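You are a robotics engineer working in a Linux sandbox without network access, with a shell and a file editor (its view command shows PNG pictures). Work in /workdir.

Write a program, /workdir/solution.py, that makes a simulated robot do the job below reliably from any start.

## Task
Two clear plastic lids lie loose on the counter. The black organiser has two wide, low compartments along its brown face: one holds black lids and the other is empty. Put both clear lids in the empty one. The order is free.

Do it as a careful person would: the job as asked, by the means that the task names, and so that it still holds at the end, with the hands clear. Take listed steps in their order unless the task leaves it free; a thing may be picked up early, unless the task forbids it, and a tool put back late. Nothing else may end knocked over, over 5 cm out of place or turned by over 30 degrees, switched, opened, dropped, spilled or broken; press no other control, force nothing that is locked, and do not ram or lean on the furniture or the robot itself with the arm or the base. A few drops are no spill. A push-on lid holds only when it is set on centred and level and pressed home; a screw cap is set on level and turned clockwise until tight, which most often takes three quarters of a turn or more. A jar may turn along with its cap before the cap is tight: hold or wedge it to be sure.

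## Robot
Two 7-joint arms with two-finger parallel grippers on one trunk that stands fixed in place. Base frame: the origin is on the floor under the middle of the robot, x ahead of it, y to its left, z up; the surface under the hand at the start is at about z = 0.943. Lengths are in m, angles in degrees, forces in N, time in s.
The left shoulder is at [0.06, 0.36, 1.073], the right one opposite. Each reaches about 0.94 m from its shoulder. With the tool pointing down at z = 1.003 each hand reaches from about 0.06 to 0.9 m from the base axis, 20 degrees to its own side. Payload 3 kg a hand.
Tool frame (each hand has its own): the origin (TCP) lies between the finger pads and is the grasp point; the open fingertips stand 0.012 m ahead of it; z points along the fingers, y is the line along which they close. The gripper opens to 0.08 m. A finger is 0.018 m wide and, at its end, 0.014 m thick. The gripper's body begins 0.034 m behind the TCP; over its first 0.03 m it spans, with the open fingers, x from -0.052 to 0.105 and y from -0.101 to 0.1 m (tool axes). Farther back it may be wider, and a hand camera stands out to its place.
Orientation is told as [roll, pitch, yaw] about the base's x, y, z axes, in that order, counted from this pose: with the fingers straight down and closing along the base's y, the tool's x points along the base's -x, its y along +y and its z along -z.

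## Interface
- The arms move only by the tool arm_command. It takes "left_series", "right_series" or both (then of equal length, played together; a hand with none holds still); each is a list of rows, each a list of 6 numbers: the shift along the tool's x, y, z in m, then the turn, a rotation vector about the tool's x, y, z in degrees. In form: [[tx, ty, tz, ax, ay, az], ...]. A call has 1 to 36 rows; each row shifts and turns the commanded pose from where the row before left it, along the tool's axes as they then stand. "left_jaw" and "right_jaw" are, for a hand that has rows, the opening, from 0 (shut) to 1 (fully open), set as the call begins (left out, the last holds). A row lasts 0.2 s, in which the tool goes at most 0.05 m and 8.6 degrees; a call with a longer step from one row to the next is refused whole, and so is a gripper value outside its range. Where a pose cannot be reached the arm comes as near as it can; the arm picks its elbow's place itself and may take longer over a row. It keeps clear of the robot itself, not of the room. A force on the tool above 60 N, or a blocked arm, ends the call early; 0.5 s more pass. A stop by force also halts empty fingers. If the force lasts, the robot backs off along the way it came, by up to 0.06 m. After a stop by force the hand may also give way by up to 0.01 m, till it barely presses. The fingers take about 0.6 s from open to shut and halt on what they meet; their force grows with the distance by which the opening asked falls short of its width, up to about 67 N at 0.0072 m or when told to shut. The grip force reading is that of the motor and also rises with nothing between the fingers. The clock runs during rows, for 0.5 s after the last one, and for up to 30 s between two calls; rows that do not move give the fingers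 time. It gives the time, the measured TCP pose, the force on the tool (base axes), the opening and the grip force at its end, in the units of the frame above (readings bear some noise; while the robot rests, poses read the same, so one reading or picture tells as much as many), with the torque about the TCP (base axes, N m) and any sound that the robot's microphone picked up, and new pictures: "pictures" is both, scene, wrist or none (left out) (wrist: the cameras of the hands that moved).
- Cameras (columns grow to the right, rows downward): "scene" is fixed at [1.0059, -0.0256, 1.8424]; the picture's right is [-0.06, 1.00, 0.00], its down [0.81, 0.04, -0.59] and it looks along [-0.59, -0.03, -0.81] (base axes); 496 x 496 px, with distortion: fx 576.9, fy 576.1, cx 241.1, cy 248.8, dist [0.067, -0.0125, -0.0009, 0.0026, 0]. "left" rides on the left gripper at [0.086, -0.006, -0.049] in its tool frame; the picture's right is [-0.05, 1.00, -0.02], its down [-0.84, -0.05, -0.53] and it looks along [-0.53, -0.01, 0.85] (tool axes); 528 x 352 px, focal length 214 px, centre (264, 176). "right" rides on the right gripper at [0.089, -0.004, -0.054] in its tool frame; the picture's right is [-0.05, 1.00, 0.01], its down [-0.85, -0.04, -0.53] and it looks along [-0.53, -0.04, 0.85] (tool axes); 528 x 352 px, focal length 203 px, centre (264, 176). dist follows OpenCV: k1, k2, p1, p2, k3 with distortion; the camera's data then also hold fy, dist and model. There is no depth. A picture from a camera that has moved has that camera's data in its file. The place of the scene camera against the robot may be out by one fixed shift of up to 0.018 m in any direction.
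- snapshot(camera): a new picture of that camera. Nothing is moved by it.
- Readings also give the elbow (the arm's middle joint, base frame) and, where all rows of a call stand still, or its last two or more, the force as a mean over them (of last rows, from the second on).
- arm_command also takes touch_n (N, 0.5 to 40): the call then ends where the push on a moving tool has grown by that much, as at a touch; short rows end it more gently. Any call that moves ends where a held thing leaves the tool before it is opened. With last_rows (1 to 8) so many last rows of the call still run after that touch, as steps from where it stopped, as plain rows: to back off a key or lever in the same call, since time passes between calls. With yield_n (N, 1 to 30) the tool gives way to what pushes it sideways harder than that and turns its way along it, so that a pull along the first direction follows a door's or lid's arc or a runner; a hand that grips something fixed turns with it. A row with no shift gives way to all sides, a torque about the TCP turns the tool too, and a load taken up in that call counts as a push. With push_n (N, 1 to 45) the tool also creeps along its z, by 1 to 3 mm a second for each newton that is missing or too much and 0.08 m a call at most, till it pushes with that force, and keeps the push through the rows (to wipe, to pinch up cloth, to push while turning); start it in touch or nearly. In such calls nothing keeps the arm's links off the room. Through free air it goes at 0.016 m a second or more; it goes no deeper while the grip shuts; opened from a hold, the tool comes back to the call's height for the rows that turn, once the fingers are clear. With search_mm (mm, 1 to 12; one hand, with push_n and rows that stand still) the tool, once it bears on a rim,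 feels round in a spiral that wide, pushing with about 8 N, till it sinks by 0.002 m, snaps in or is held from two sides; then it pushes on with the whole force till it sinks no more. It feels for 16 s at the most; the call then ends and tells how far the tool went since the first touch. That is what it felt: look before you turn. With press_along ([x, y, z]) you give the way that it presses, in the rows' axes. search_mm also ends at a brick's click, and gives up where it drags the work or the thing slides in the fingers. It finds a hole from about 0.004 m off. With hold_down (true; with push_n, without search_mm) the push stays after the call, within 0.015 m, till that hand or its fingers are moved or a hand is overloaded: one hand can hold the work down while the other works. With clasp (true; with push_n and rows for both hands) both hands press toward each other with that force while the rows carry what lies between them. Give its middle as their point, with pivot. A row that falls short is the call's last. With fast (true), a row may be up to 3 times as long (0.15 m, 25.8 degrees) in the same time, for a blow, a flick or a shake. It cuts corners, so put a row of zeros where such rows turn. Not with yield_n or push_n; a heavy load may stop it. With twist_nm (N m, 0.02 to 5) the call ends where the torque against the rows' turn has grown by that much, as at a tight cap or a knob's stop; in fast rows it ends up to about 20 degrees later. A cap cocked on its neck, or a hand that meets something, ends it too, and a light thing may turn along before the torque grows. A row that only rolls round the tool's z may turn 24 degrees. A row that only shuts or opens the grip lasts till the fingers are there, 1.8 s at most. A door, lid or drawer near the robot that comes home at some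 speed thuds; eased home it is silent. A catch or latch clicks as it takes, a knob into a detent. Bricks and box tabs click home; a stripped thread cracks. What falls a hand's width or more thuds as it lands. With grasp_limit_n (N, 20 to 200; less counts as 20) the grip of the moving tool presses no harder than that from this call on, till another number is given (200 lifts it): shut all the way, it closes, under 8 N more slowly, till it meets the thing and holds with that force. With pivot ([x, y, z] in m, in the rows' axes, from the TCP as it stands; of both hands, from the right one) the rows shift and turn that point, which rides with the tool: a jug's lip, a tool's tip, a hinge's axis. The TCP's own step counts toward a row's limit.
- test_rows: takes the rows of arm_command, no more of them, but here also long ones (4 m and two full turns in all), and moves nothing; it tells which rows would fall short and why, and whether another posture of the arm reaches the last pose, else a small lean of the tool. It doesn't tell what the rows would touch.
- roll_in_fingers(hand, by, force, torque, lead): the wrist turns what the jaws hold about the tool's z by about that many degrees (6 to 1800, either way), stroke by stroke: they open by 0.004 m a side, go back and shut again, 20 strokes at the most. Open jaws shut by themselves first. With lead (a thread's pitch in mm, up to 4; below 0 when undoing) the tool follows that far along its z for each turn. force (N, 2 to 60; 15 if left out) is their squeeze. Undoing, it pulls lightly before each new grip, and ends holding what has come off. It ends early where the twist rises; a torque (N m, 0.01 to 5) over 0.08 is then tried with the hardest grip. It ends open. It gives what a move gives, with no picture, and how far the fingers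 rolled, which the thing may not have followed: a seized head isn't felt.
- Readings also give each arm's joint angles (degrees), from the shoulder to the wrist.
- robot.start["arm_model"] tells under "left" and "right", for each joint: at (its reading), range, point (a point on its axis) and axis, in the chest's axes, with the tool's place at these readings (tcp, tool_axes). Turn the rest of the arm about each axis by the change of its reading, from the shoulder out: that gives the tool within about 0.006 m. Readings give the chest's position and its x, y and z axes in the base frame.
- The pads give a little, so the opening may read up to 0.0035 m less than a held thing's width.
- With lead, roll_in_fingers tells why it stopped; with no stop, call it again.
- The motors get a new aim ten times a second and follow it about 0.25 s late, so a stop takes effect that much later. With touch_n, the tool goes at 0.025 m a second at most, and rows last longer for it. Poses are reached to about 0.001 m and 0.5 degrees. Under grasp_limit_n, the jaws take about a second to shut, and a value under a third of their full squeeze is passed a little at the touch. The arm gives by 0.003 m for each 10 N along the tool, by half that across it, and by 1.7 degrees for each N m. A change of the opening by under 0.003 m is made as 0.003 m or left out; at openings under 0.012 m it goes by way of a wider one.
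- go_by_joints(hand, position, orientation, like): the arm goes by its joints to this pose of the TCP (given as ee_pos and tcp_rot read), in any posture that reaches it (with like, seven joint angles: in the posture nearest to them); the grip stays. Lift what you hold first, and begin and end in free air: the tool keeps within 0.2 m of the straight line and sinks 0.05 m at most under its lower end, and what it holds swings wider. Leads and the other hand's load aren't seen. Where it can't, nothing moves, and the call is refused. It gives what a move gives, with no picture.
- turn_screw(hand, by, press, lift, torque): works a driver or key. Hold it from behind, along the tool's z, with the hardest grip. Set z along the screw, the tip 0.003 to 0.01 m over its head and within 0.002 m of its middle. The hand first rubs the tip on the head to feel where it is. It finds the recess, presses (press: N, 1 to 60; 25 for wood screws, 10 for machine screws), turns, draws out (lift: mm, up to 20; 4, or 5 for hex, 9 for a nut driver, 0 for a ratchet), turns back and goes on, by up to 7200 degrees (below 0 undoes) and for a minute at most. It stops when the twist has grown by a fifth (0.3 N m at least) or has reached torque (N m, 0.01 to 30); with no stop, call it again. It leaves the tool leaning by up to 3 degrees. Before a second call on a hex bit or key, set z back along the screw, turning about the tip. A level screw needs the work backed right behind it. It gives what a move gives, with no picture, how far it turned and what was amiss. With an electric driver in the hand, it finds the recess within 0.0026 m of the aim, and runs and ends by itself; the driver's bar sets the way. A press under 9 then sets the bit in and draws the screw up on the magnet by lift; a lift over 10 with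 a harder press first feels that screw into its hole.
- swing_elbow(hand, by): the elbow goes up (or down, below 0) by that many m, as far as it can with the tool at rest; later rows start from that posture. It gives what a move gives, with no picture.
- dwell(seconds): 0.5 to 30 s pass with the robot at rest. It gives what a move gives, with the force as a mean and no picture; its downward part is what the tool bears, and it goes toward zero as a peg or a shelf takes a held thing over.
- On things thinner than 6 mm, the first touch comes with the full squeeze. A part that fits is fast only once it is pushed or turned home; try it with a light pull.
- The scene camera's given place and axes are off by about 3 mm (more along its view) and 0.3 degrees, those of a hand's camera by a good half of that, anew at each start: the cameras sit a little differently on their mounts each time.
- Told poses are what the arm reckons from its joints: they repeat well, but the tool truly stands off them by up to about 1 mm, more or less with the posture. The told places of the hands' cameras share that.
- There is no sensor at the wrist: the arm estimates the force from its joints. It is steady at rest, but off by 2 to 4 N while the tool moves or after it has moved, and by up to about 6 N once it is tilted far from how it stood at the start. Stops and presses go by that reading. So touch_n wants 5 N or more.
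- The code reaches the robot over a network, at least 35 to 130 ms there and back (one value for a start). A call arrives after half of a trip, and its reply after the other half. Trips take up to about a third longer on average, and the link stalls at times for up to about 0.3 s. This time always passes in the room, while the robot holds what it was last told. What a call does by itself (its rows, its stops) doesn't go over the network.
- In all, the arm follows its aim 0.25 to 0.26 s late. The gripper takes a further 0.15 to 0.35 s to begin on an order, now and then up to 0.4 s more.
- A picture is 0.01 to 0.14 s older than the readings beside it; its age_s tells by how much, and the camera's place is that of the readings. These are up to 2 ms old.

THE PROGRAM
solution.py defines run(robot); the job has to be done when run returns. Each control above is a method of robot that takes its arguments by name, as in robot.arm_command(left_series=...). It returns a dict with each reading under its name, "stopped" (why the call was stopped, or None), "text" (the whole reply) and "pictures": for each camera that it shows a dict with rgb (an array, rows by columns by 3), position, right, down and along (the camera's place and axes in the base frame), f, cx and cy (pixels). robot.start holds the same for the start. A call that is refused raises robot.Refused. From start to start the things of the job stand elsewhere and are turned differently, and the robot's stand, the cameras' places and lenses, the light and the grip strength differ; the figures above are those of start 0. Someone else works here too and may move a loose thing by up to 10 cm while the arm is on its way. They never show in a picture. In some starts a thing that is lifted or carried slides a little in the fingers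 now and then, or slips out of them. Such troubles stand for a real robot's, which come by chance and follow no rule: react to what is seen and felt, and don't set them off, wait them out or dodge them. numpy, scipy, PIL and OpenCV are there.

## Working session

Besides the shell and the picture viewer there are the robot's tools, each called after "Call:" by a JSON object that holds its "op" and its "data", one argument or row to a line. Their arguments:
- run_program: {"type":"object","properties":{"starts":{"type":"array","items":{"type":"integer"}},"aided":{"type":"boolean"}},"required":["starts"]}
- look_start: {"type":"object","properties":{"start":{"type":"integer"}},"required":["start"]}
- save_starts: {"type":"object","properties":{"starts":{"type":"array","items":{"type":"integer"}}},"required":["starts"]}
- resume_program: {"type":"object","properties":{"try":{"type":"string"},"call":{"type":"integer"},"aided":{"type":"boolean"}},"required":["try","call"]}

Start 0 reads:
t: 0.0
left_ee_pos: [0.3847, 0.1434, 1.4159]
left_tcp_rot: [0.0, -0.2, 0.1]
left_ft_force: [0.0, 0.0, 0.0]
left_moment: [0.0, 0.0, 0.0]
left_grip_width: 0.08
left_grip_force: 0.0
left_joint angles: [22.7, -18.6, 7.8, 85.7, 2.6, 112.5, 31.1]
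left_elbow: [0.0339, 0.3591, 1.3989]
right_ee_pos: [0.4603, -0.2659, 1.3356]
right_tcp_rot: [0.0, 0.0, 0.0]
right_ft_force: [0.0, 0.0, 0.0]
right_moment: [0.0, 0.0, 0.0]
right_grip_width: 0.08
right_grip_force: 0.0
right_joint angles: [5.1, -22.1, 5.9, 102.3, 2.3, 99.7, 11.0]
right_elbow: [0.017, -0.355, 1.3968]
chest position: [-0.0, 0.0001, 1.0732]
chest axes: [[1.0, 0.0, 0.0], [0.0, 1.0, 0.0], [0.0, 0.0, 1.0]]
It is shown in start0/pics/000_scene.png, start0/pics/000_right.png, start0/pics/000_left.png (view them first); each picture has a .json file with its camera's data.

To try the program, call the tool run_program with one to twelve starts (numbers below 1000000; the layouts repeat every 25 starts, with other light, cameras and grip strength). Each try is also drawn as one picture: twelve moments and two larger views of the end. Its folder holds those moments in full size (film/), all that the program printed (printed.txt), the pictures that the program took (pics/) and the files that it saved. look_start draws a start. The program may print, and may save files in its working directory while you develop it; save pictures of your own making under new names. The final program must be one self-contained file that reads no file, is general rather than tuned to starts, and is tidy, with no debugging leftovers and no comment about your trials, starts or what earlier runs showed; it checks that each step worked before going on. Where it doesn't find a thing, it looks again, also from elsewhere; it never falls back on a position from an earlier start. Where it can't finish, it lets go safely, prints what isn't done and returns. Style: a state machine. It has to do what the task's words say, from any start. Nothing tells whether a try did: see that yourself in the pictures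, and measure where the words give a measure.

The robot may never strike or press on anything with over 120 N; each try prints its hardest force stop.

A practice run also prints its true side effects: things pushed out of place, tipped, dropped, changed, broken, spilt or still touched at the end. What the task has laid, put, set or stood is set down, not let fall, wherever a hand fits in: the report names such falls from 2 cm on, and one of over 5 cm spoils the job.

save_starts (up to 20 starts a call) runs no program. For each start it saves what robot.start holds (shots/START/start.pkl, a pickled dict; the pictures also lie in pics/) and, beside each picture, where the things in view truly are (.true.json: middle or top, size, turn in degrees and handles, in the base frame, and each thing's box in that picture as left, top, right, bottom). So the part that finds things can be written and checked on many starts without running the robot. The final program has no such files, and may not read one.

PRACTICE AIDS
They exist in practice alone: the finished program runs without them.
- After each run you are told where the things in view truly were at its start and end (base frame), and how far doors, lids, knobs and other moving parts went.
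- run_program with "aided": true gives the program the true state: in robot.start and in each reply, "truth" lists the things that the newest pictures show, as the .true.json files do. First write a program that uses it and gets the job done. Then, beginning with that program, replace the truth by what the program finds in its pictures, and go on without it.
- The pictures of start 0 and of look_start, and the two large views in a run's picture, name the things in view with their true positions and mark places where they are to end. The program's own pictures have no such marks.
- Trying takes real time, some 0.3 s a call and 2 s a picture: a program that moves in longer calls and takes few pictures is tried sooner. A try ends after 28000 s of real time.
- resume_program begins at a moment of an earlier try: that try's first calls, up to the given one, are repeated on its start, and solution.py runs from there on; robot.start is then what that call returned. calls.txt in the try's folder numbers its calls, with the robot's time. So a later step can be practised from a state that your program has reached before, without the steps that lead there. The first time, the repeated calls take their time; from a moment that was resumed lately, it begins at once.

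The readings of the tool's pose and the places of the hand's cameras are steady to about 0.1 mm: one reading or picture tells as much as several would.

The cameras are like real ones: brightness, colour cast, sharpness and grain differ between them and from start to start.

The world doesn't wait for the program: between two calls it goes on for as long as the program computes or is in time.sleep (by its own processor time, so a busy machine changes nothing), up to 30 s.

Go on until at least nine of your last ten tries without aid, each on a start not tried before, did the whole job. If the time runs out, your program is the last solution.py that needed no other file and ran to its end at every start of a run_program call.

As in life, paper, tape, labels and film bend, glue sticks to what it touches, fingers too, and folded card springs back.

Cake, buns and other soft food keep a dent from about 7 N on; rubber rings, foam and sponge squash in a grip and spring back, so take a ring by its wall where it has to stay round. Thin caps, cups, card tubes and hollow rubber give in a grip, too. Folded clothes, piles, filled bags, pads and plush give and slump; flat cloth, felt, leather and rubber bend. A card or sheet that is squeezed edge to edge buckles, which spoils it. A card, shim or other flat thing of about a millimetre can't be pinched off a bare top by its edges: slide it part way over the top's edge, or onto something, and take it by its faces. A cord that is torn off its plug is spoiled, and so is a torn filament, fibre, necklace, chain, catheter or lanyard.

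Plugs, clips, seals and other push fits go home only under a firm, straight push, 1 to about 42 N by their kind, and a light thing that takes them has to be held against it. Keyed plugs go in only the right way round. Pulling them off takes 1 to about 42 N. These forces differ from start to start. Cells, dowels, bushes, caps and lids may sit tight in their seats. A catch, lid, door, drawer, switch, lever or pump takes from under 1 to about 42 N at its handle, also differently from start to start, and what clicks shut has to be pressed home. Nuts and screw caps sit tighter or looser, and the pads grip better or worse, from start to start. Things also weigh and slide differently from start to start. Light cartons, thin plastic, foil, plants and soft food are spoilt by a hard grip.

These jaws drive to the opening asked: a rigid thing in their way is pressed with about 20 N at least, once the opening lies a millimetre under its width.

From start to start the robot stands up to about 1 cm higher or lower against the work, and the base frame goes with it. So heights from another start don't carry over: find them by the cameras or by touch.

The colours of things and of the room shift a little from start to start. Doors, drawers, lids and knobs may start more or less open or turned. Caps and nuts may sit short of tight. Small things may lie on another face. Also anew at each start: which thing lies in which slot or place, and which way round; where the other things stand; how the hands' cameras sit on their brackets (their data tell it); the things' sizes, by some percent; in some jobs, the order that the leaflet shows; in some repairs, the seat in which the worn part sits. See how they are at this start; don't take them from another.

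```bash
cd /workdir; ls -laR . | head -50; cat start0/pics/*.json; nproc; free -g
```

```text
.:
total 16
drwxr-xr-x  4 agent agent 4096 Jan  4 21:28 .
drwxr-xr-x 22 root  root  4096 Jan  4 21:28 ..
drwxr-xr-x  2 agent agent 4096 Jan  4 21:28 pics
drwxr-xr-x  3 agent agent 4096 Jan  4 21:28 start0

./pics:
total 8
drwxr-xr-x 2 agent agent 4096 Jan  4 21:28 .
drwxr-xr-x 4 agent agent 4096 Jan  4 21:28 ..

./start0:
total 12
drwxr-xr-x 3 agent agent 4096 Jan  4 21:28 .
drwxr-xr-x 4 agent agent 4096 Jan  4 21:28 ..
drwxr-xr-x 2 agent agent 4096 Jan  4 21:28 pics

./start0/pics:
total 840
drwxr-xr-x 2 agent agent   4096 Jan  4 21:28 .
drwxr-xr-x 3 agent agent   4096 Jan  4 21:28 ..
-rw-r--r-- 1 agent agent    199 Jan  1  1970 000_left.json
-rw-r--r-- 1 agent agent 267189 Jan  1  1970 000_left.png
-rw-r--r-- 1 agent agent    201 Jan  1  1970 000_right.json
-rw-r--r-- 1 agent agent 254452 Jan  1  1970 000_right.png
-rw-r--r-- 1 agent agent    275 Jan  1  1970 000_scene.json
-rw-r--r-- 1 agent agent 309725 Jan  1  1970 000_scene.png
{"position": [0.2999, 0.1387, 1.4658], "right": [0.0505, 0.9985, 0.0216], "down": [0.8429, -0.0542, 0.5354], "along": [0.5357, -0.0088, -0.8444], "f": 213.6, "cx": 264.0, "cy": 176.0, "age_s": 0.017}{"position": [0.3719, -0.2708, 1.3895], "right": [0.0553, 0.9984, -0.0131], "down": [0.8484, -0.0401, 0.5279], "along": [0.5265, -0.0403, -0.8492], "f": 203.1, "cx": 264.0, "cy": 176.0, "age_s": 0.029}{"position": [1.0059, -0.0256, 1.8424], "right": [-0.055, 0.9985, 0.0], "down": [0.8076, 0.0445, -0.588], "along": [-0.5871, -0.0323, -0.8088], "f": 576.9, "cx": 241.1, "cy": 248.8, "fy": 576.1, "dist": [0.067, -0.0125, -0.0009, 0.0026, 0], "model": "radial", "age_s": 0.037}2
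               total        used        free      shared  buff/cache   available
Mem:               3           0           3           0           0           3
Swap:              0           0           0
```

View /workdir/start0/pics/000_scene.png

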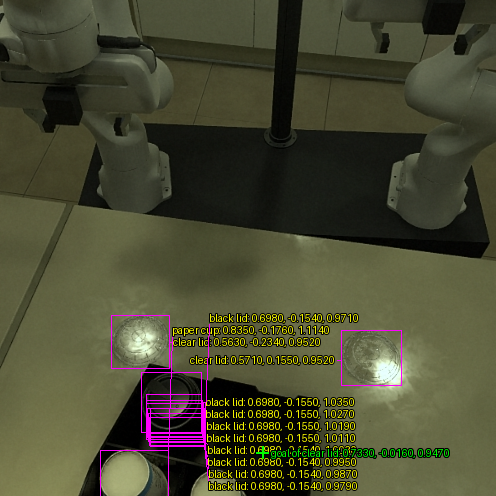

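View /workdir/start0/pics/000_right.png

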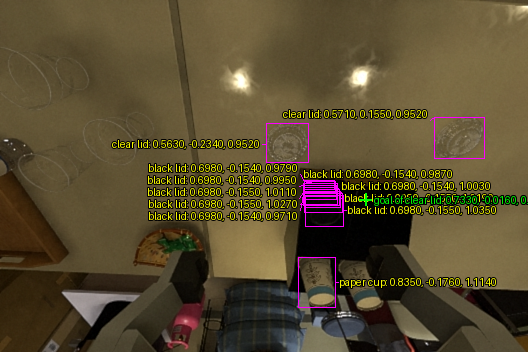

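View /workdir/start0/pics/000_left.png

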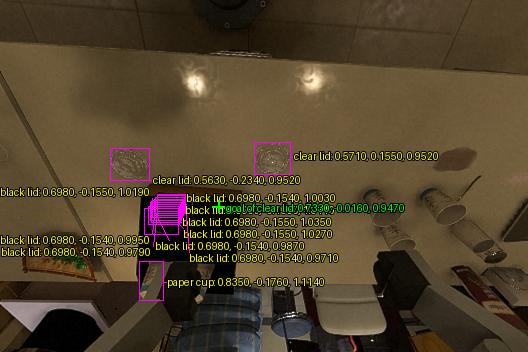

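Call:
{"op": "save_starts", "data": {
  "starts": [0,1,2,3,4,5,6,7,8,9,10,11]
}}

```text
shots/0: start.pkl, pics/000_scene.true.json, pics/000_right.true.json, pics/000_left.true.json
shots/1: start.pkl, pics/000_scene.true.json, pics/000_right.true.json, pics/000_left.true.json
shots/2: start.pkl, pics/000_scene.true.json, pics/000_right.true.json, pics/000_left.true.json
shots/3: start.pkl, pics/000_scene.true.json, pics/000_right.true.json, pics/000_left.true.json
shots/4: start.pkl, pics/000_scene.true.json, pics/000_right.true.json, pics/000_left.true.json
shots/5: start.pkl, pics/000_scene.true.json, pics/000_right.true.json, pics/000_left.true.json
shots/6: start.pkl, pics/000_scene.true.json, pics/000_right.true.json, pics/000_left.true.json
shots/7: start.pkl, pics/000_scene.true.json, pics/000_right.true.json, pics/000_left.true.json
shots/8: start.pkl, pics/000_scene.true.json, pics/000_right.true.json, pics/000_left.true.json
shots/9: start.pkl, pics/000_scene.true.json, pics/000_right.true.json, pics/000_left.true.json
shots/10: start.pkl, pics/000_scene.true.json, pics/000_right.true.json, pics/000_left.true.json
shots/11: start.pkl, pics/000_scene.true.json, pics/000_right.true.json, pics/000_left.true.json
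```

```bash
cd /workdir; ls -R shots/0; cat shots/0/pics/000_scene.true.json; echo; cat shots/0/pics/000_left.true.json; echo; python3 -c "
import pickle
d=pickle.load(open('shots/0/start.pkl','rb'))
for k,v in d.items():
    if k=='pictures':
        for c,p in v.items(): print(c,{a:(b if a!='rgb' else b.shape) for a,b in p.items()})
    else: print(k,repr(v))
"; python3 -c "import cv2,scipy,numpy,sys;print(cv2.__version__,scipy.__version__,numpy.__version__,sys.version)"; pip list 2>/dev/null
```

```text
shots/0:
pics
start.pkl

shots/0/pics:
000_left.json
000_left.png
000_left.true.json
000_right.json
000_right.png
000_right.true.json
000_scene.json
000_scene.png
000_scene.true.json
{"time_s": 0.0, "things": [{"name": "clear lid", "centre": [0.563, -0.234, 0.952], "size": [0.097, 0.097, 0.019], "yaw": -61.0, "tilt": 0, "foot_top_z": [0.943, 0.962], "box": [111, 315, 169, 368]}, {"name": "organiser front left bay", "top": [0.733, -0.016, 0.947], "size": [0.12, 0.132], "yaw": -99.0}, {"name": "clear lid", "centre": [0.571, 0.155, 0.952], "size": [0.097, 0.097, 0.019], "yaw": 103.0, "tilt": 0, "foot_top_z": [0.943, 0.962], "box": [341, 330, 401, 385]}, {"name": "black lid", "centre": [0.698, -0.155, 1.035], "size": [0.086, 0.086, 0.018], "yaw": -122.0, "tilt": 2, "foot_top_z": [1.024, 1.046], "box": [141, 372, 201, 432]}, {"name": "black lid", "centre": [0.698, -0.155, 1.027], "size": [0.086, 0.086, 0.018], "yaw": 92.0, "tilt": 2, "foot_top_z": [1.017, 1.038], "box": [146, 394, 201, 433]}, {"name": "black lid", "centre": [0.698, -0.155, 1.019], "size": [0.086, 0.086, 0.018], "yaw": -9.0, "tilt": 2, "foot_top_z": [1.009, 1.029], "box": [146, 400, 202, 436]}, {"name": "black lid", "centre": [0.698, -0.155, 1.011], "size": [0.086, 0.086, 0.018], "yaw": 137.0, "tilt": 1, "foot_top_z":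 [1.001, 1.022], "box": [147, 408, 202, 437]}, {"name": "black lid", "centre": [0.698, -0.154, 1.003], "size": [0.086, 0.086, 0.018], "yaw": -32.0, "tilt": 1, "foot_top_z": [0.993, 1.014], "box": [146, 403, 203, 439]}, {"name": "black lid", "centre": [0.698, -0.154, 0.995], "size": [0.086, 0.086, 0.018], "yaw": 2.0, "tilt": 1, "foot_top_z": [0.985, 1.005], "box": [148, 413, 203, 441]}, {"name": "black lid", "centre": [0.698, -0.154, 0.987], "size": [0.086, 0.086, 0.018], "yaw": 81.0, "tilt": 1, "foot_top_z": [0.978, 0.997], "box": [150, 408, 204, 442]}, {"name": "black lid", "centre": [0.698, -0.154, 0.979], "size": [0.086, 0.086, 0.018], "yaw": -88.0, "tilt": 1, "foot_top_z": [0.97, 0.989], "box": [149, 417, 204, 445]}, {"name": "paper cup", "centre": [0.835, -0.176, 1.114], "size": [0.08, 0.08, 0.092], "yaw": -17.0, "tilt": 180, "foot_top_z": [1.068, 1.16], "box": [100, 450, 168, 505]}, {"name": "black lid", "centre": [0.698, -0.154, 0.971], "size": [0.086, 0.086, 0.018], "yaw": -144.0, "tilt": 0, "foot_top_z": [0.962, 0.981], "box": [150, 413, 205, 446]}]}
{"time_s": 0.0, "things": [{"name": "clear lid", "centre": [0.563, -0.234, 0.952], "size": [0.097, 0.097, 0.019], "yaw": -61.0, "tilt": 0, "foot_top_z": [0.943, 0.962], "box": [110, 148, 149, 180]}, {"name": "organiser front left bay", "top": [0.733, -0.016, 0.947], "size": [0.12, 0.132], "yaw": -99.0}, {"name": "clear lid", "centre": [0.571, 0.155, 0.952], "size": [0.097, 0.097, 0.019], "yaw": 103.0, "tilt": 0, "foot_top_z": [0.943, 0.962], "box": [254, 142, 290, 174]}, {"name": "black lid", "centre": [0.698, -0.155, 1.035], "size": [0.086, 0.086, 0.018], "yaw": -122.0, "tilt": 2, "foot_top_z": [1.024, 1.046], "box": [144, 208, 178, 234]}, {"name": "black lid", "centre": [0.698, -0.155, 1.027], "size": [0.086, 0.086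, 0.018], "yaw": 92.0, "tilt": 2, "foot_top_z": [1.017, 1.038], "box": [148, 206, 179, 224]}, {"name": "black lid", "centre": [0.698, -0.155, 1.019], "size": [0.086, 0.086, 0.018], "yaw": -9.0, "tilt": 2, "foot_top_z": [1.009, 1.029], "box": [151, 204, 180, 222]}, {"name": "black lid", "centre": [0.698, -0.155, 1.011], "size": [0.086, 0.086, 0.018], "yaw": 137.0, "tilt": 1, "foot_top_z": [1.001, 1.022], "box": [150, 202, 181, 220]}, {"name": "black lid", "centre": [0.698, -0.154, 1.003], "size": [0.086, 0.086, 0.018], "yaw": -32.0, "tilt": 1, "foot_top_z": [0.993, 1.014], "box": [152, 200, 182, 217]}, {"name": "black lid", "centre": [0.698, -0.154, 0.995], "size": [0.086, 0.086, 0.018], "yaw": 2.0, "tilt": 1, "foot_top_z": [0.985, 1.005], "box": [154, 199, 183, 215]}, {"name": "black lid", "centre": [0.698, -0.154, 0.987], "size": [0.086, 0.086, 0.018], "yaw": 81.0, "tilt": 1, "foot_top_z": [0.978, 0.997], "box": [155, 197, 184, 213]}, {"name": "black lid", "centre": [0.698, -0.154, 0.979], "size": [0.086, 0.086, 0.018], "yaw": -88.0, "tilt": 1, "foot_top_z": [0.97, 0.989], "box": [157, 195, 185, 211]}, {"name": "paper cup", "centre": [0.835, -0.176, 1.114], "size": [0.08, 0.08, 0.092], "yaw": -17.0, "tilt": 180, "foot_top_z": [1.068, 1.16], "box": [139, 261, 163, 300]}, {"name": "black lid", "centre": [0.698, -0.154, 0.971], "size": [0.086, 0.086, 0.018], "yaw": -144.0, "tilt": 0, "foot_top_z": [0.962, 0.981], "box": [157, 194, 185, 208]}]}
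stopped None
text 't: 0.0\nleft_ee_pos: [0.3847, 0.1434, 1.4159]\nleft_tcp_rot: [0.0, -0.2, 0.1]\nleft_ft_force: [0.0, 0.0, 0.0]\nleft_moment: [0.0, 0.0, 0.0]\nleft_grip_width: 0.08\nleft_grip_force: 0.0\nleft_joint angles: [22.7, -18.6, 7.8, 85.7, 2.6, 112.5, 31.1]\nleft_elbow: [0.0339, 0.3591, 1.3989]\nright_ee_pos: [0.4603, -0.2659, 1.3356]\nright_tcp_rot: [0.0, 0.0, 0.0]\nright_ft_force: [0.0, 0.0, 0.0]\nright_moment: [0.0, 0.0, 0.0]\nright_grip_width: 0.08\nright_grip_force: 0.0\nright_joint angles: [5.1, -22.1, 5.9, 102.3, 2.3, 99.7, 11.0]\nright_elbow: [0.017, -0.355, 1.3968]\nchest position: [-0.0, 0.0001, 1.0732]\nchest axes: [[1.0, 0.0, 0.0], [0.0, 1.0, 0.0], [0.0, 0.0, 1.0]]'
t 0.0
left_ee_pos [0.3847, 0.1434, 1.4159]
left_tcp_rot [0.0, -0.2, 0.1]
left_ft_force [0.0, 0.0, 0.0]
left_moment [0.0, 0.0, 0.0]
left_grip_width 0.08
left_grip_force 0.0
left_joint angles [22.7, -18.6, 7.8, 85.7, 2.6, 112.5, 31.1]
left_elbow [0.0339, 0.3591, 1.3989]
right_ee_pos [0.4603, -0.2659, 1.3356]
right_tcp_rot [0.0, 0.0, 0.0]
right_ft_force [0.0, 0.0, 0.0]
right_moment [0.0, 0.0, 0.0]
right_grip_width 0.08
right_grip_force 0.0
right_joint angles [5.1, -22.1, 5.9, 102.3, 2.3, 99.7, 11.0]
right_elbow [0.017, -0.355, 1.3968]
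chest position [-0.0, 0.0001, 1.0732]
chest axes [[1.0, 0.0, 0.0], [0.0, 1.0, 0.0], [0.0, 0.0, 1.0]]
scene {'position': array([ 1.0059, -0.0256,  1.8424]), 'right': array([-0.055 ,  0.9985,  0.    ]), 'down': array([ 0.8076,  0.0445, -0.588 ]), 'along': array([-0.5871, -0.0323, -0.8088]), 'f': 576.9, 'cx': 241.1, 'cy': 248.8, 'fy': 576.1, 'dist': array([ 0.067 , -0.0125, -0.0009,  0.0026,  0.    ]), 'model': 'radial', 'age_s': 0.037, 'rgb': (496, 496, 3)}
right {'position': array([ 0.3719, -0.2708,  1.3895]), 'right': array([ 0.0553,  0.9984, -0.0131]), 'down': array([ 0.8484, -0.0401,  0.5279]), 'along': array([ 0.5265, -0.0403, -0.8492]), 'f': 203.1, 'cx': 264.0, 'cy': 176.0, 'age_s': 0.029, 'rgb': (352, 528, 3)}
left {'position': array([0.2999, 0.1387, 1.4658]), 'right': array([0.0505, 0.9985, 0.0216]), 'down': array([ 0.8429, -0.0542,  0.5354]), 'along': array([ 0.5357, -0.0088, -0.8444]), 'f': 213.6, 'cx': 264.0, 'cy': 176.0, 'age_s': 0.017, 'rgb': (352, 528, 3)}
arm_model {'left': {'at': [22.66, -18.6, 7.78, 85.72, 2.56, 112.48, 31.14], 'range': [[-164.0, 164.0], [-99.0, 99.0], [-164.0, 164.0], [6.0, 174.0], [-164.0, 164.0], [-33.0, 179.0], [-209.0, 119.0]], 'point': [[0.06, 0.36, 0.0], [0.06, 0.36, 0.0], [-0.033, 0.3988, 0.2995], [0.0342, 0.3587, 0.3256], [0.3084, 0.1889, 0.5498], [0.3084, 0.1889, 0.5498], [0.3842, 0.1435, 0.4431]], 'axis': [[0.0, 0.0, -1.0], [0.3853, 0.9228, 0.0], [0.2944, -0.1229, -0.9478], [0.5001, 0.8649, 0.0432], [-0.7902, 0.4762, -0.3858], [0.5155, 0.8569, 0.0019], [-0.0042, 0.0003, 1.0]], 'slides': [False, False, False, False, False, False, False], 'tcp': [0.3847, 0.1435, 0.3431], 'tool_axes': [[-1.0, -0.002, -0.0042], [-0.002, 1.0, -0.0003], [0.0042, -0.0003, -1.0]]}, 'right': {'at': [5.06, -22.1, 5.95, 102.28, 2.27, 99.71, 10.95], 'range':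 [[-164.0, 164.0], [-99.0, 99.0], [-164.0, 164.0], [6.0, 174.0], [-164.0, 164.0], [-33.0, 179.0], [-209.0, 119.0]], 'point': [[0.06, -0.36, 0.0], [0.06, -0.36, 0.0], [-0.0584, -0.3705, 0.2928], [0.0166, -0.3553, 0.3237], [0.3739, -0.2827, 0.4696], [0.3739, -0.2827, 0.4696], [0.4603, -0.266, 0.3626]], 'axis': [[0.0, 0.0, 1.0], [-0.0883, 0.9961, 0.0], [-0.3747, -0.0332, 0.9266], [-0.1834, 0.9823, -0.039], [0.9677, 0.1874, 0.1685], [-0.1901, 0.9818, 0.0001], [-0.0002, 0.0001, -1.0]], 'slides': [False, False, False, False, False, False, False], 'tcp': [0.4603, -0.266, 0.2626], 'tool_axes': [[-1.0, -0.0001, 0.0002], [-0.0001, 1.0, 0.0001], [-0.0002, 0.0001, -1.0]]}}
4.12.0 1.16.1 2.3.5 3.13.15 (main, Aug  5 2026, 12:25:43) [GCC 15.3.0]
```

Call:
{"op": "save_starts", "data": {
  "starts": [12,13,14,15,16,17,18,19,20,21,22,23,24]
}}

```text
shots/12: start.pkl, pics/000_scene.true.json, pics/000_right.true.json, pics/000_left.true.json
shots/13: start.pkl, pics/000_scene.true.json, pics/000_right.true.json, pics/000_left.true.json
shots/14: start.pkl, pics/000_scene.true.json, pics/000_right.true.json, pics/000_left.true.json
shots/15: start.pkl, pics/000_scene.true.json, pics/000_right.true.json, pics/000_left.true.json
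shots/16: start.pkl, pics/000_scene.true.json, pics/000_right.true.json, pics/000_left.true.json
shots/17: start.pkl, pics/000_scene.true.json, pics/000_right.true.json, pics/000_left.true.json
shots/18: start.pkl, pics/000_scene.true.json, pics/000_right.true.json, pics/000_left.true.json
shots/19: start.pkl, pics/000_scene.true.json, pics/000_right.true.json, pics/000_left.true.json
shots/20: start.pkl, pics/000_scene.true.json, pics/000_right.true.json, pics/000_left.true.json
shots/21: start.pkl, pics/000_scene.true.json, pics/000_right.true.json, pics/000_left.true.json
shots/22: start.pkl, pics/000_scene.true.json, pics/000_right.true.json, pics/000_left.true.json
shots/23: start.pkl, pics/000_scene.true.json, pics/000_right.true.json, pics/000_left.true.json
shots/24: start.pkl, pics/000_scene.true.json, pics/000_right.true.json, pics/000_left.true.json
```

```bash
cd /workdir; mkdir -p v; cat > mont.py <<'E'
import cv2,sys,numpy as np
def mont(fs,cols,out,s=1):
    ims=[cv2.imread(f) if isinstance(f,str) else f for f in fs]
    ims=[cv2.resize(i,None,fx=s,fy=s,interpolation=cv2.INTER_CUBIC) for i in ims]
    h=max(i.shape[0] for i in ims);w=max(i.shape[1] for i in ims)
    rows=(len(ims)+cols-1)//cols
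    M=np.zeros((rows*h,cols*w,3),np.uint8)
    for k,i in enumerate(ims):
        M[(k//cols)*h:(k//cols)*h+i.shape[0],(k%cols)*w:(k%cols)*w+i.shape[1]]=i
    cv2.imwrite(out,M)
if __name__=='__main__':
    mont(sys.argv[4:],int(sys.argv[2]),sys.argv[1],float(sys.argv[3]))
E
python3 mont.py v/a.png 3 1 shots/{0,1,2,3,4,5,6,7,8}/pics/000_scene.png; python3 mont.py v/b.png 1 2.5 shots/0/pics/000_{left,right}.png
python3 - <<'E'
import json,pickle
for s in range(25):
    th={}
    for c in ['scene','left','right']:
        for t in json.load(open(f'shots/{s}/pics/000_{c}.true.json'))['things']:
            th[(t['name'],tuple(t.get('centre',t.get('top'))))]=t
    d=pickle.load(open(f'shots/{s}/start.pkl','rb'))
    print(s,d['left_ee_pos'],d['right_ee_pos'],d['pictures']['scene']['position'], sum(k[0]=='black lid' for k in th), {k[0] for k in th}-{'black lid','clear lid'})
    for k,t in th.items():
        if k[0] not in('black lid','paper cup'): print('    ',k,t['size'],t['yaw'],t.get('tilt'),t.get('foot_top_z'))
E
```

```text
0 [0.3847, 0.1434, 1.4159] [0.4603, -0.2659, 1.3356] [ 1.0059 -0.0256  1.8424] 9 {'organiser front left bay', 'paper cup'}
     ('clear lid', (0.563, -0.234, 0.952)) [0.097, 0.097, 0.019] -61.0 0 [0.943, 0.962]
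     ('organiser front left bay', (0.733, -0.016, 0.947)) [0.12, 0.132] -99.0 None None
     ('clear lid', (0.571, 0.155, 0.952)) [0.097, 0.097, 0.019] 103.0 0 [0.943, 0.962]
1 [0.4009, 0.0888, 1.3951] [0.4319, -0.2209, 1.3924] [ 0.8793 -0.6625  1.8103] 0 {'organiser front left bay'}
     ('clear lid', (0.488, -0.219, 0.955)) [0.097, 0.097, 0.019] -150.0 0 [0.946, 0.965]
     ('organiser front left bay', (0.904, -0.013, 0.949)) [0.12, 0.132] -88.0 None None
     ('clear lid', (0.555, -0.068, 0.955)) [0.097, 0.097, 0.019] -176.0 0 [0.946, 0.965]
2 [0.4491, 0.1826, 1.3284] [0.4468, -0.1895, 1.3645] [ 1.1212 -0.0638  1.7539] 1 {'organiser front left bay'}
     ('clear lid', (0.558, -0.168, 0.951)) [0.097, 0.097, 0.019] -172.0 0 [0.941, 0.96]
     ('organiser front left bay', (0.762, 0.025, 0.945)) [0.12, 0.132] -95.0 None None
     ('clear lid', (0.557, 0.119, 0.951)) [0.097, 0.097, 0.019] 57.0 0 [0.941, 0.96]
3 [0.4978, 0.2371, 1.3264] [0.471, -0.1196, 1.342] [ 0.7439 -0.6184  1.6565] 0 {'organiser front left bay'}
     ('clear lid', (0.648, -0.084, 0.957)) [0.097, 0.097, 0.019] 88.0 0 [0.947, 0.966]
     ('organiser front left bay', (0.87, 0.189, 0.951)) [0.12, 0.132] -81.0 None None
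     ('clear lid', (0.588, 0.107, 0.957)) [0.097, 0.097, 0.019] -29.0 0 [0.947, 0.966]
4 [0.504, 0.2212, 1.3665] [0.4511, -0.1762, 1.3397] [0.6066 0.6791 1.6426] 0 {'organiser front left bay'}
     ('clear lid', (0.638, -0.023, 0.946)) [0.097, 0.097, 0.019] -123.0 0 [0.936, 0.955]
     ('organiser front left bay', (0.878, 0.122, 0.94)) [0.12, 0.132] -85.0 None None
     ('clear lid', (0.654, 0.117, 0.946)) [0.097, 0.097, 0.019] -60.0 0 [0.936, 0.955]
5 [0.4498, 0.1817, 1.4106] [0.4335, -0.2178, 1.3269] [0.2119 0.6653 1.6025] 11 {'organiser front left bay', 'paper cup'}
     ('clear lid', (0.527, -0.186, 0.954)) [0.097, 0.097, 0.019] -31.0 0 [0.944, 0.963]
     ('organiser front left bay', (0.692, -0.029, 0.948)) [0.12, 0.132] -92.0 None None
     ('clear lid', (0.38, 0.078, 0.954)) [0.097, 0.097, 0.019] -90.0 0 [0.944, 0.963]
6 [0.4407, 0.2035, 1.4203] [0.4442, -0.195, 1.4092] [1.0912 0.2509 1.8465] 0 {'organiser front left bay'}
     ('clear lid', (0.553, -0.22, 0.95)) [0.097, 0.097, 0.019] 52.0 0 [0.94, 0.959]
     ('organiser front left bay', (0.873, 0.114, 0.944)) [0.12, 0.132] -105.0 None None
     ('clear lid', (0.562, 0.147, 0.95)) [0.097, 0.097, 0.019] 83.0 0 [0.94, 0.959]
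7 [0.408, 0.2624, 1.406] [0.3964, -0.104, 1.4051] [0.1641 0.6674 1.6867] 0 {'organiser front left bay'}
     ('clear lid', (0.505, -0.051, 0.947)) [0.097, 0.097, 0.019] -23.0 0 [0.937, 0.956]
     ('organiser front left bay', (0.671, 0.092, 0.941)) [0.12, 0.132] -80.0 None None
     ('clear lid', (0.508, 0.309, 0.947)) [0.097, 0.097, 0.019] -131.0 0 [0.937, 0.956]
8 [0.4337, 0.2176, 1.3521] [0.4597, -0.1545, 1.3907] [0.8306 0.505  1.8377] 0 {'organiser front left bay'}
     ('clear lid', (0.559, -0.036, 0.943)) [0.097, 0.097, 0.019] -68.0 0 [0.934, 0.953]
     ('organiser front left bay', (0.821, 0.2, 0.938)) [0.12, 0.132] -90.0 None None
     ('clear lid', (0.647, 0.149, 0.943)) [0.097, 0.097, 0.019] -40.0 0 [0.934, 0.953]
9 [0.5641, 0.3979, 1.3377] [0.3346, -0.0301, 1.4138] [1.0756 0.7946 1.6172] 0 {'organiser front left bay', 'paper cup'}
     ('clear lid', (0.621, 0.144, 0.941)) [0.097, 0.097, 0.019] 1.0 0 [0.932, 0.951]
     ('organiser front left bay', (0.855, 0.127, 0.936)) [0.12, 0.132] -108.0 None None
     ('clear lid', (0.623, 0.262, 0.941)) [0.097, 0.097, 0.019] -162.0 0 [0.932, 0.951]
10 [0.4773, 0.2746, 1.3299] [0.4793, -0.0755, 1.3534] [ 0.8245 -0.7846  1.8975] 4 {'organiser front left bay'}
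     ('clear lid', (0.568, -0.024, 0.947)) [0.097, 0.097, 0.019] 136.0 0 [0.938, 0.957]
     ('organiser front left bay', (0.733, 0.075, 0.941)) [0.12, 0.132] -73.0 None None
     ('clear lid', (0.46, 0.256, 0.947)) [0.097, 0.097, 0.019] 81.0 0 [0.938, 0.957]
11 [0.4117, 0.2569, 1.3897] [0.4595, -0.1565, 1.3501] [1.1485 0.5056 1.707 ] 0 {'organiser front left bay'}
     ('clear lid', (0.568, 0.02, 0.944)) [0.097, 0.097, 0.019] -82.0 0 [0.935, 0.954]
     ('organiser front left bay', (0.908, 0.043, 0.939)) [0.12, 0.132] -115.0 None None
     ('clear lid', (0.767, 0.191, 0.944)) [0.097, 0.097, 0.019] -58.0 0 [0.935, 0.954]
12 [0.4052, 0.0632, 1.3601] [0.4011, -0.2725, 1.4099] [0.7226 0.3611 1.8404] 0 {'organiser front left bay'}
     ('clear lid', (0.63, -0.21, 0.955)) [0.097, 0.097, 0.019] 34.0 0 [0.946, 0.965]
     ('organiser front left bay', (0.848, -0.062, 0.95)) [0.12, 0.132] -82.0 None None
     ('clear lid', (0.701, -0.053, 0.955)) [0.097, 0.097, 0.019] 170.0 0 [0.946, 0.965]
13 [0.4752, 0.2565, 1.3549] [0.4481, -0.1858, 1.3529] [ 1.0461 -0.5065  2.0251] 8 {'organiser front left bay', 'paper cup'}
     ('clear lid', (0.335, -0.129, 0.944)) [0.097, 0.097, 0.019] -88.0 0 [0.934, 0.953]
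     ('organiser front left bay', (0.642, 0.024, 0.938)) [0.12, 0.132] -94.0 None None
     ('clear lid', (0.327, 0.135, 0.944)) [0.097, 0.097, 0.019] -100.0 0 [0.934, 0.953]
14 [0.4518, 0.177, 1.36] [0.4416, -0.2006, 1.3687] [ 0.8757 -0.5876  1.7115] 0 {'organiser front left bay'}
     ('clear lid', (0.624, -0.011, 0.952)) [0.097, 0.097, 0.019] -5.0 0 [0.943, 0.962]
     ('organiser front left bay', (0.834, -0.079, 0.947)) [0.12, 0.132] -81.0 None None
     ('clear lid', (0.694, 0.205, 0.952)) [0.097, 0.097, 0.019] -102.0 0 [0.943, 0.962]
15 [0.514, 0.381, 1.3371] [0.4045, -0.0663, 1.3742] [ 1.0698 -0.2077  1.7964] 0 {'organiser front left bay', 'paper cup'}
     ('clear lid', (0.671, 0.001, 0.95)) [0.097, 0.097, 0.019] 10.0 0 [0.94, 0.959]
     ('organiser front left bay', (0.862, 0.163, 0.944)) [0.12, 0.132] -78.0 None None
     ('clear lid', (0.565, 0.226, 0.95)) [0.097, 0.097, 0.019] -59.0 0 [0.94, 0.959]
16 [0.4791, 0.0763, 1.3399] [0.4844, -0.2696, 1.3971] [0.9893 0.5047 2.1117] 0 {'organiser front left bay'}
     ('clear lid', (0.611, -0.369, 0.946)) [0.097, 0.097, 0.019] 57.0 0 [0.936, 0.955]
     ('organiser front left bay', (0.839, -0.117, 0.94)) [0.12, 0.132] -105.0 None None
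     ('clear lid', (0.632, 0.113, 0.946)) [0.097, 0.097, 0.019] 119.0 0 [0.936, 0.955]
17 [0.4603, 0.1526, 1.3105] [0.4512, -0.178, 1.4024] [ 1.0409 -0.5373  1.7222] 0 {'organiser front left bay'}
     ('clear lid', (0.646, -0.269, 0.941)) [0.097, 0.097, 0.019] -46.0 0 [0.931, 0.95]
     ('organiser front left bay', (0.881, -0.02, 0.935)) [0.12, 0.132] -72.0 None None
     ('clear lid', (0.69, 0.159, 0.941)) [0.097, 0.097, 0.019] 134.0 0 [0.931, 0.95]
18 [0.3992, 0.0976, 1.3945] [0.505, -0.3223, 1.3597] [ 1.1404 -0.3912  1.8798] 0 {'organiser front left bay'}
     ('clear lid', (0.629, -0.226, 0.954)) [0.097, 0.097, 0.019] -59.0 0 [0.944, 0.963]
     ('organiser front left bay', (0.94, -0.055, 0.948)) [0.12, 0.132] -110.0 None None
     ('clear lid', (0.778, -0.036, 0.954)) [0.097, 0.097, 0.019] 53.0 0 [0.944, 0.963]
19 [0.4968, 0.4393, 1.3779] [0.3313, -0.0557, 1.4104] [ 0.7881 -0.3829  1.8076] 0 {'organiser front left bay', 'paper cup'}
     ('clear lid', (0.585, 0.003, 0.958)) [0.097, 0.097, 0.019] 63.0 0 [0.949, 0.968]
     ('organiser front left bay', (0.809, 0.213, 0.953)) [0.12, 0.132] -105.0 None None
     ('clear lid', (0.558, 0.292, 0.958)) [0.097, 0.097, 0.019] -46.0 0 [0.949, 0.968]
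20 [0.4264, 0.2324, 1.3918] [0.4696, -0.1226, 1.3588] [1.0502 0.1074 1.7123] 10 {'organiser front left bay', 'paper cup'}
     ('clear lid', (0.509, 0.029, 0.943)) [0.097, 0.097, 0.019] -144.0 0 [0.934, 0.953]
     ('organiser front left bay', (0.644, 0.085, 0.938)) [0.12, 0.132] -79.0 None None
     ('clear lid', (0.343, 0.186, 0.943)) [0.097, 0.097, 0.019] -75.0 0 [0.934, 0.953]
21 [0.5022, 0.1551, 1.3306] [0.5143, -0.3299, 1.3189] [ 1.014  -0.6375  1.6225] 0 {'clear plastic cup', 'organiser front left bay'}
     ('clear lid', (0.666, -0.193, 0.946)) [0.097, 0.097, 0.019] -157.0 0 [0.937, 0.956]
     ('organiser front left bay', (0.818, -0.089, 0.94)) [0.12, 0.132] -69.0 None None
     ('clear lid', (0.622, -0.032, 0.946)) [0.097, 0.097, 0.019] -78.0 0 [0.937, 0.956]
     ('clear plastic cup', (0.595, -0.493, 0.989)) [0.087, 0.087, 0.105] -71.0 0 [0.937, 1.042]
22 [0.431, 0.3003, 1.3742] [0.4578, -0.1595, 1.3613] [0.7272 0.6792 1.6888] 0 {'organiser front left bay'}
     ('clear lid', (0.521, -0.154, 0.949)) [0.097, 0.097, 0.019] 150.0 0 [0.94, 0.959]
     ('organiser front left bay', (0.776, 0.131, 0.944)) [0.12, 0.132] -88.0 None None
     ('clear lid', (0.489, 0.246, 0.949)) [0.097, 0.097, 0.019] -6.0 0 [0.94, 0.959]
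23 [0.4579, 0.16, 1.352] [0.5245, -0.242, 1.3484] [ 1.0071 -0.6642  1.6436] 5 {'organiser front left bay'}
     ('clear lid', (0.591, -0.273, 0.944)) [0.097, 0.097, 0.019] 43.0 0 [0.934, 0.953]
     ('organiser front left bay', (0.854, -0.076, 0.938)) [0.12, 0.132] -108.0 None None
     ('clear lid', (0.611, 0.088, 0.944)) [0.097, 0.097, 0.019] 154.0 0 [0.934, 0.953]
24 [0.4687, 0.3483, 1.3306] [0.4075, -0.0489, 1.3584] [ 1.0232 -0.3664  1.7486] 0 {'organiser front left bay'}
     ('clear lid', (0.763, 0.194, 0.951)) [0.097, 0.097, 0.019] 124.0 0 [0.941, 0.96]
     ('organiser front left bay', (0.935, 0.151, 0.945)) [0.12, 0.132] -99.0 None None
     ('clear lid', (0.663, 0.339, 0.951)) [0.097, 0.097, 0.019] 86.0 0 [0.941, 0.96]
```

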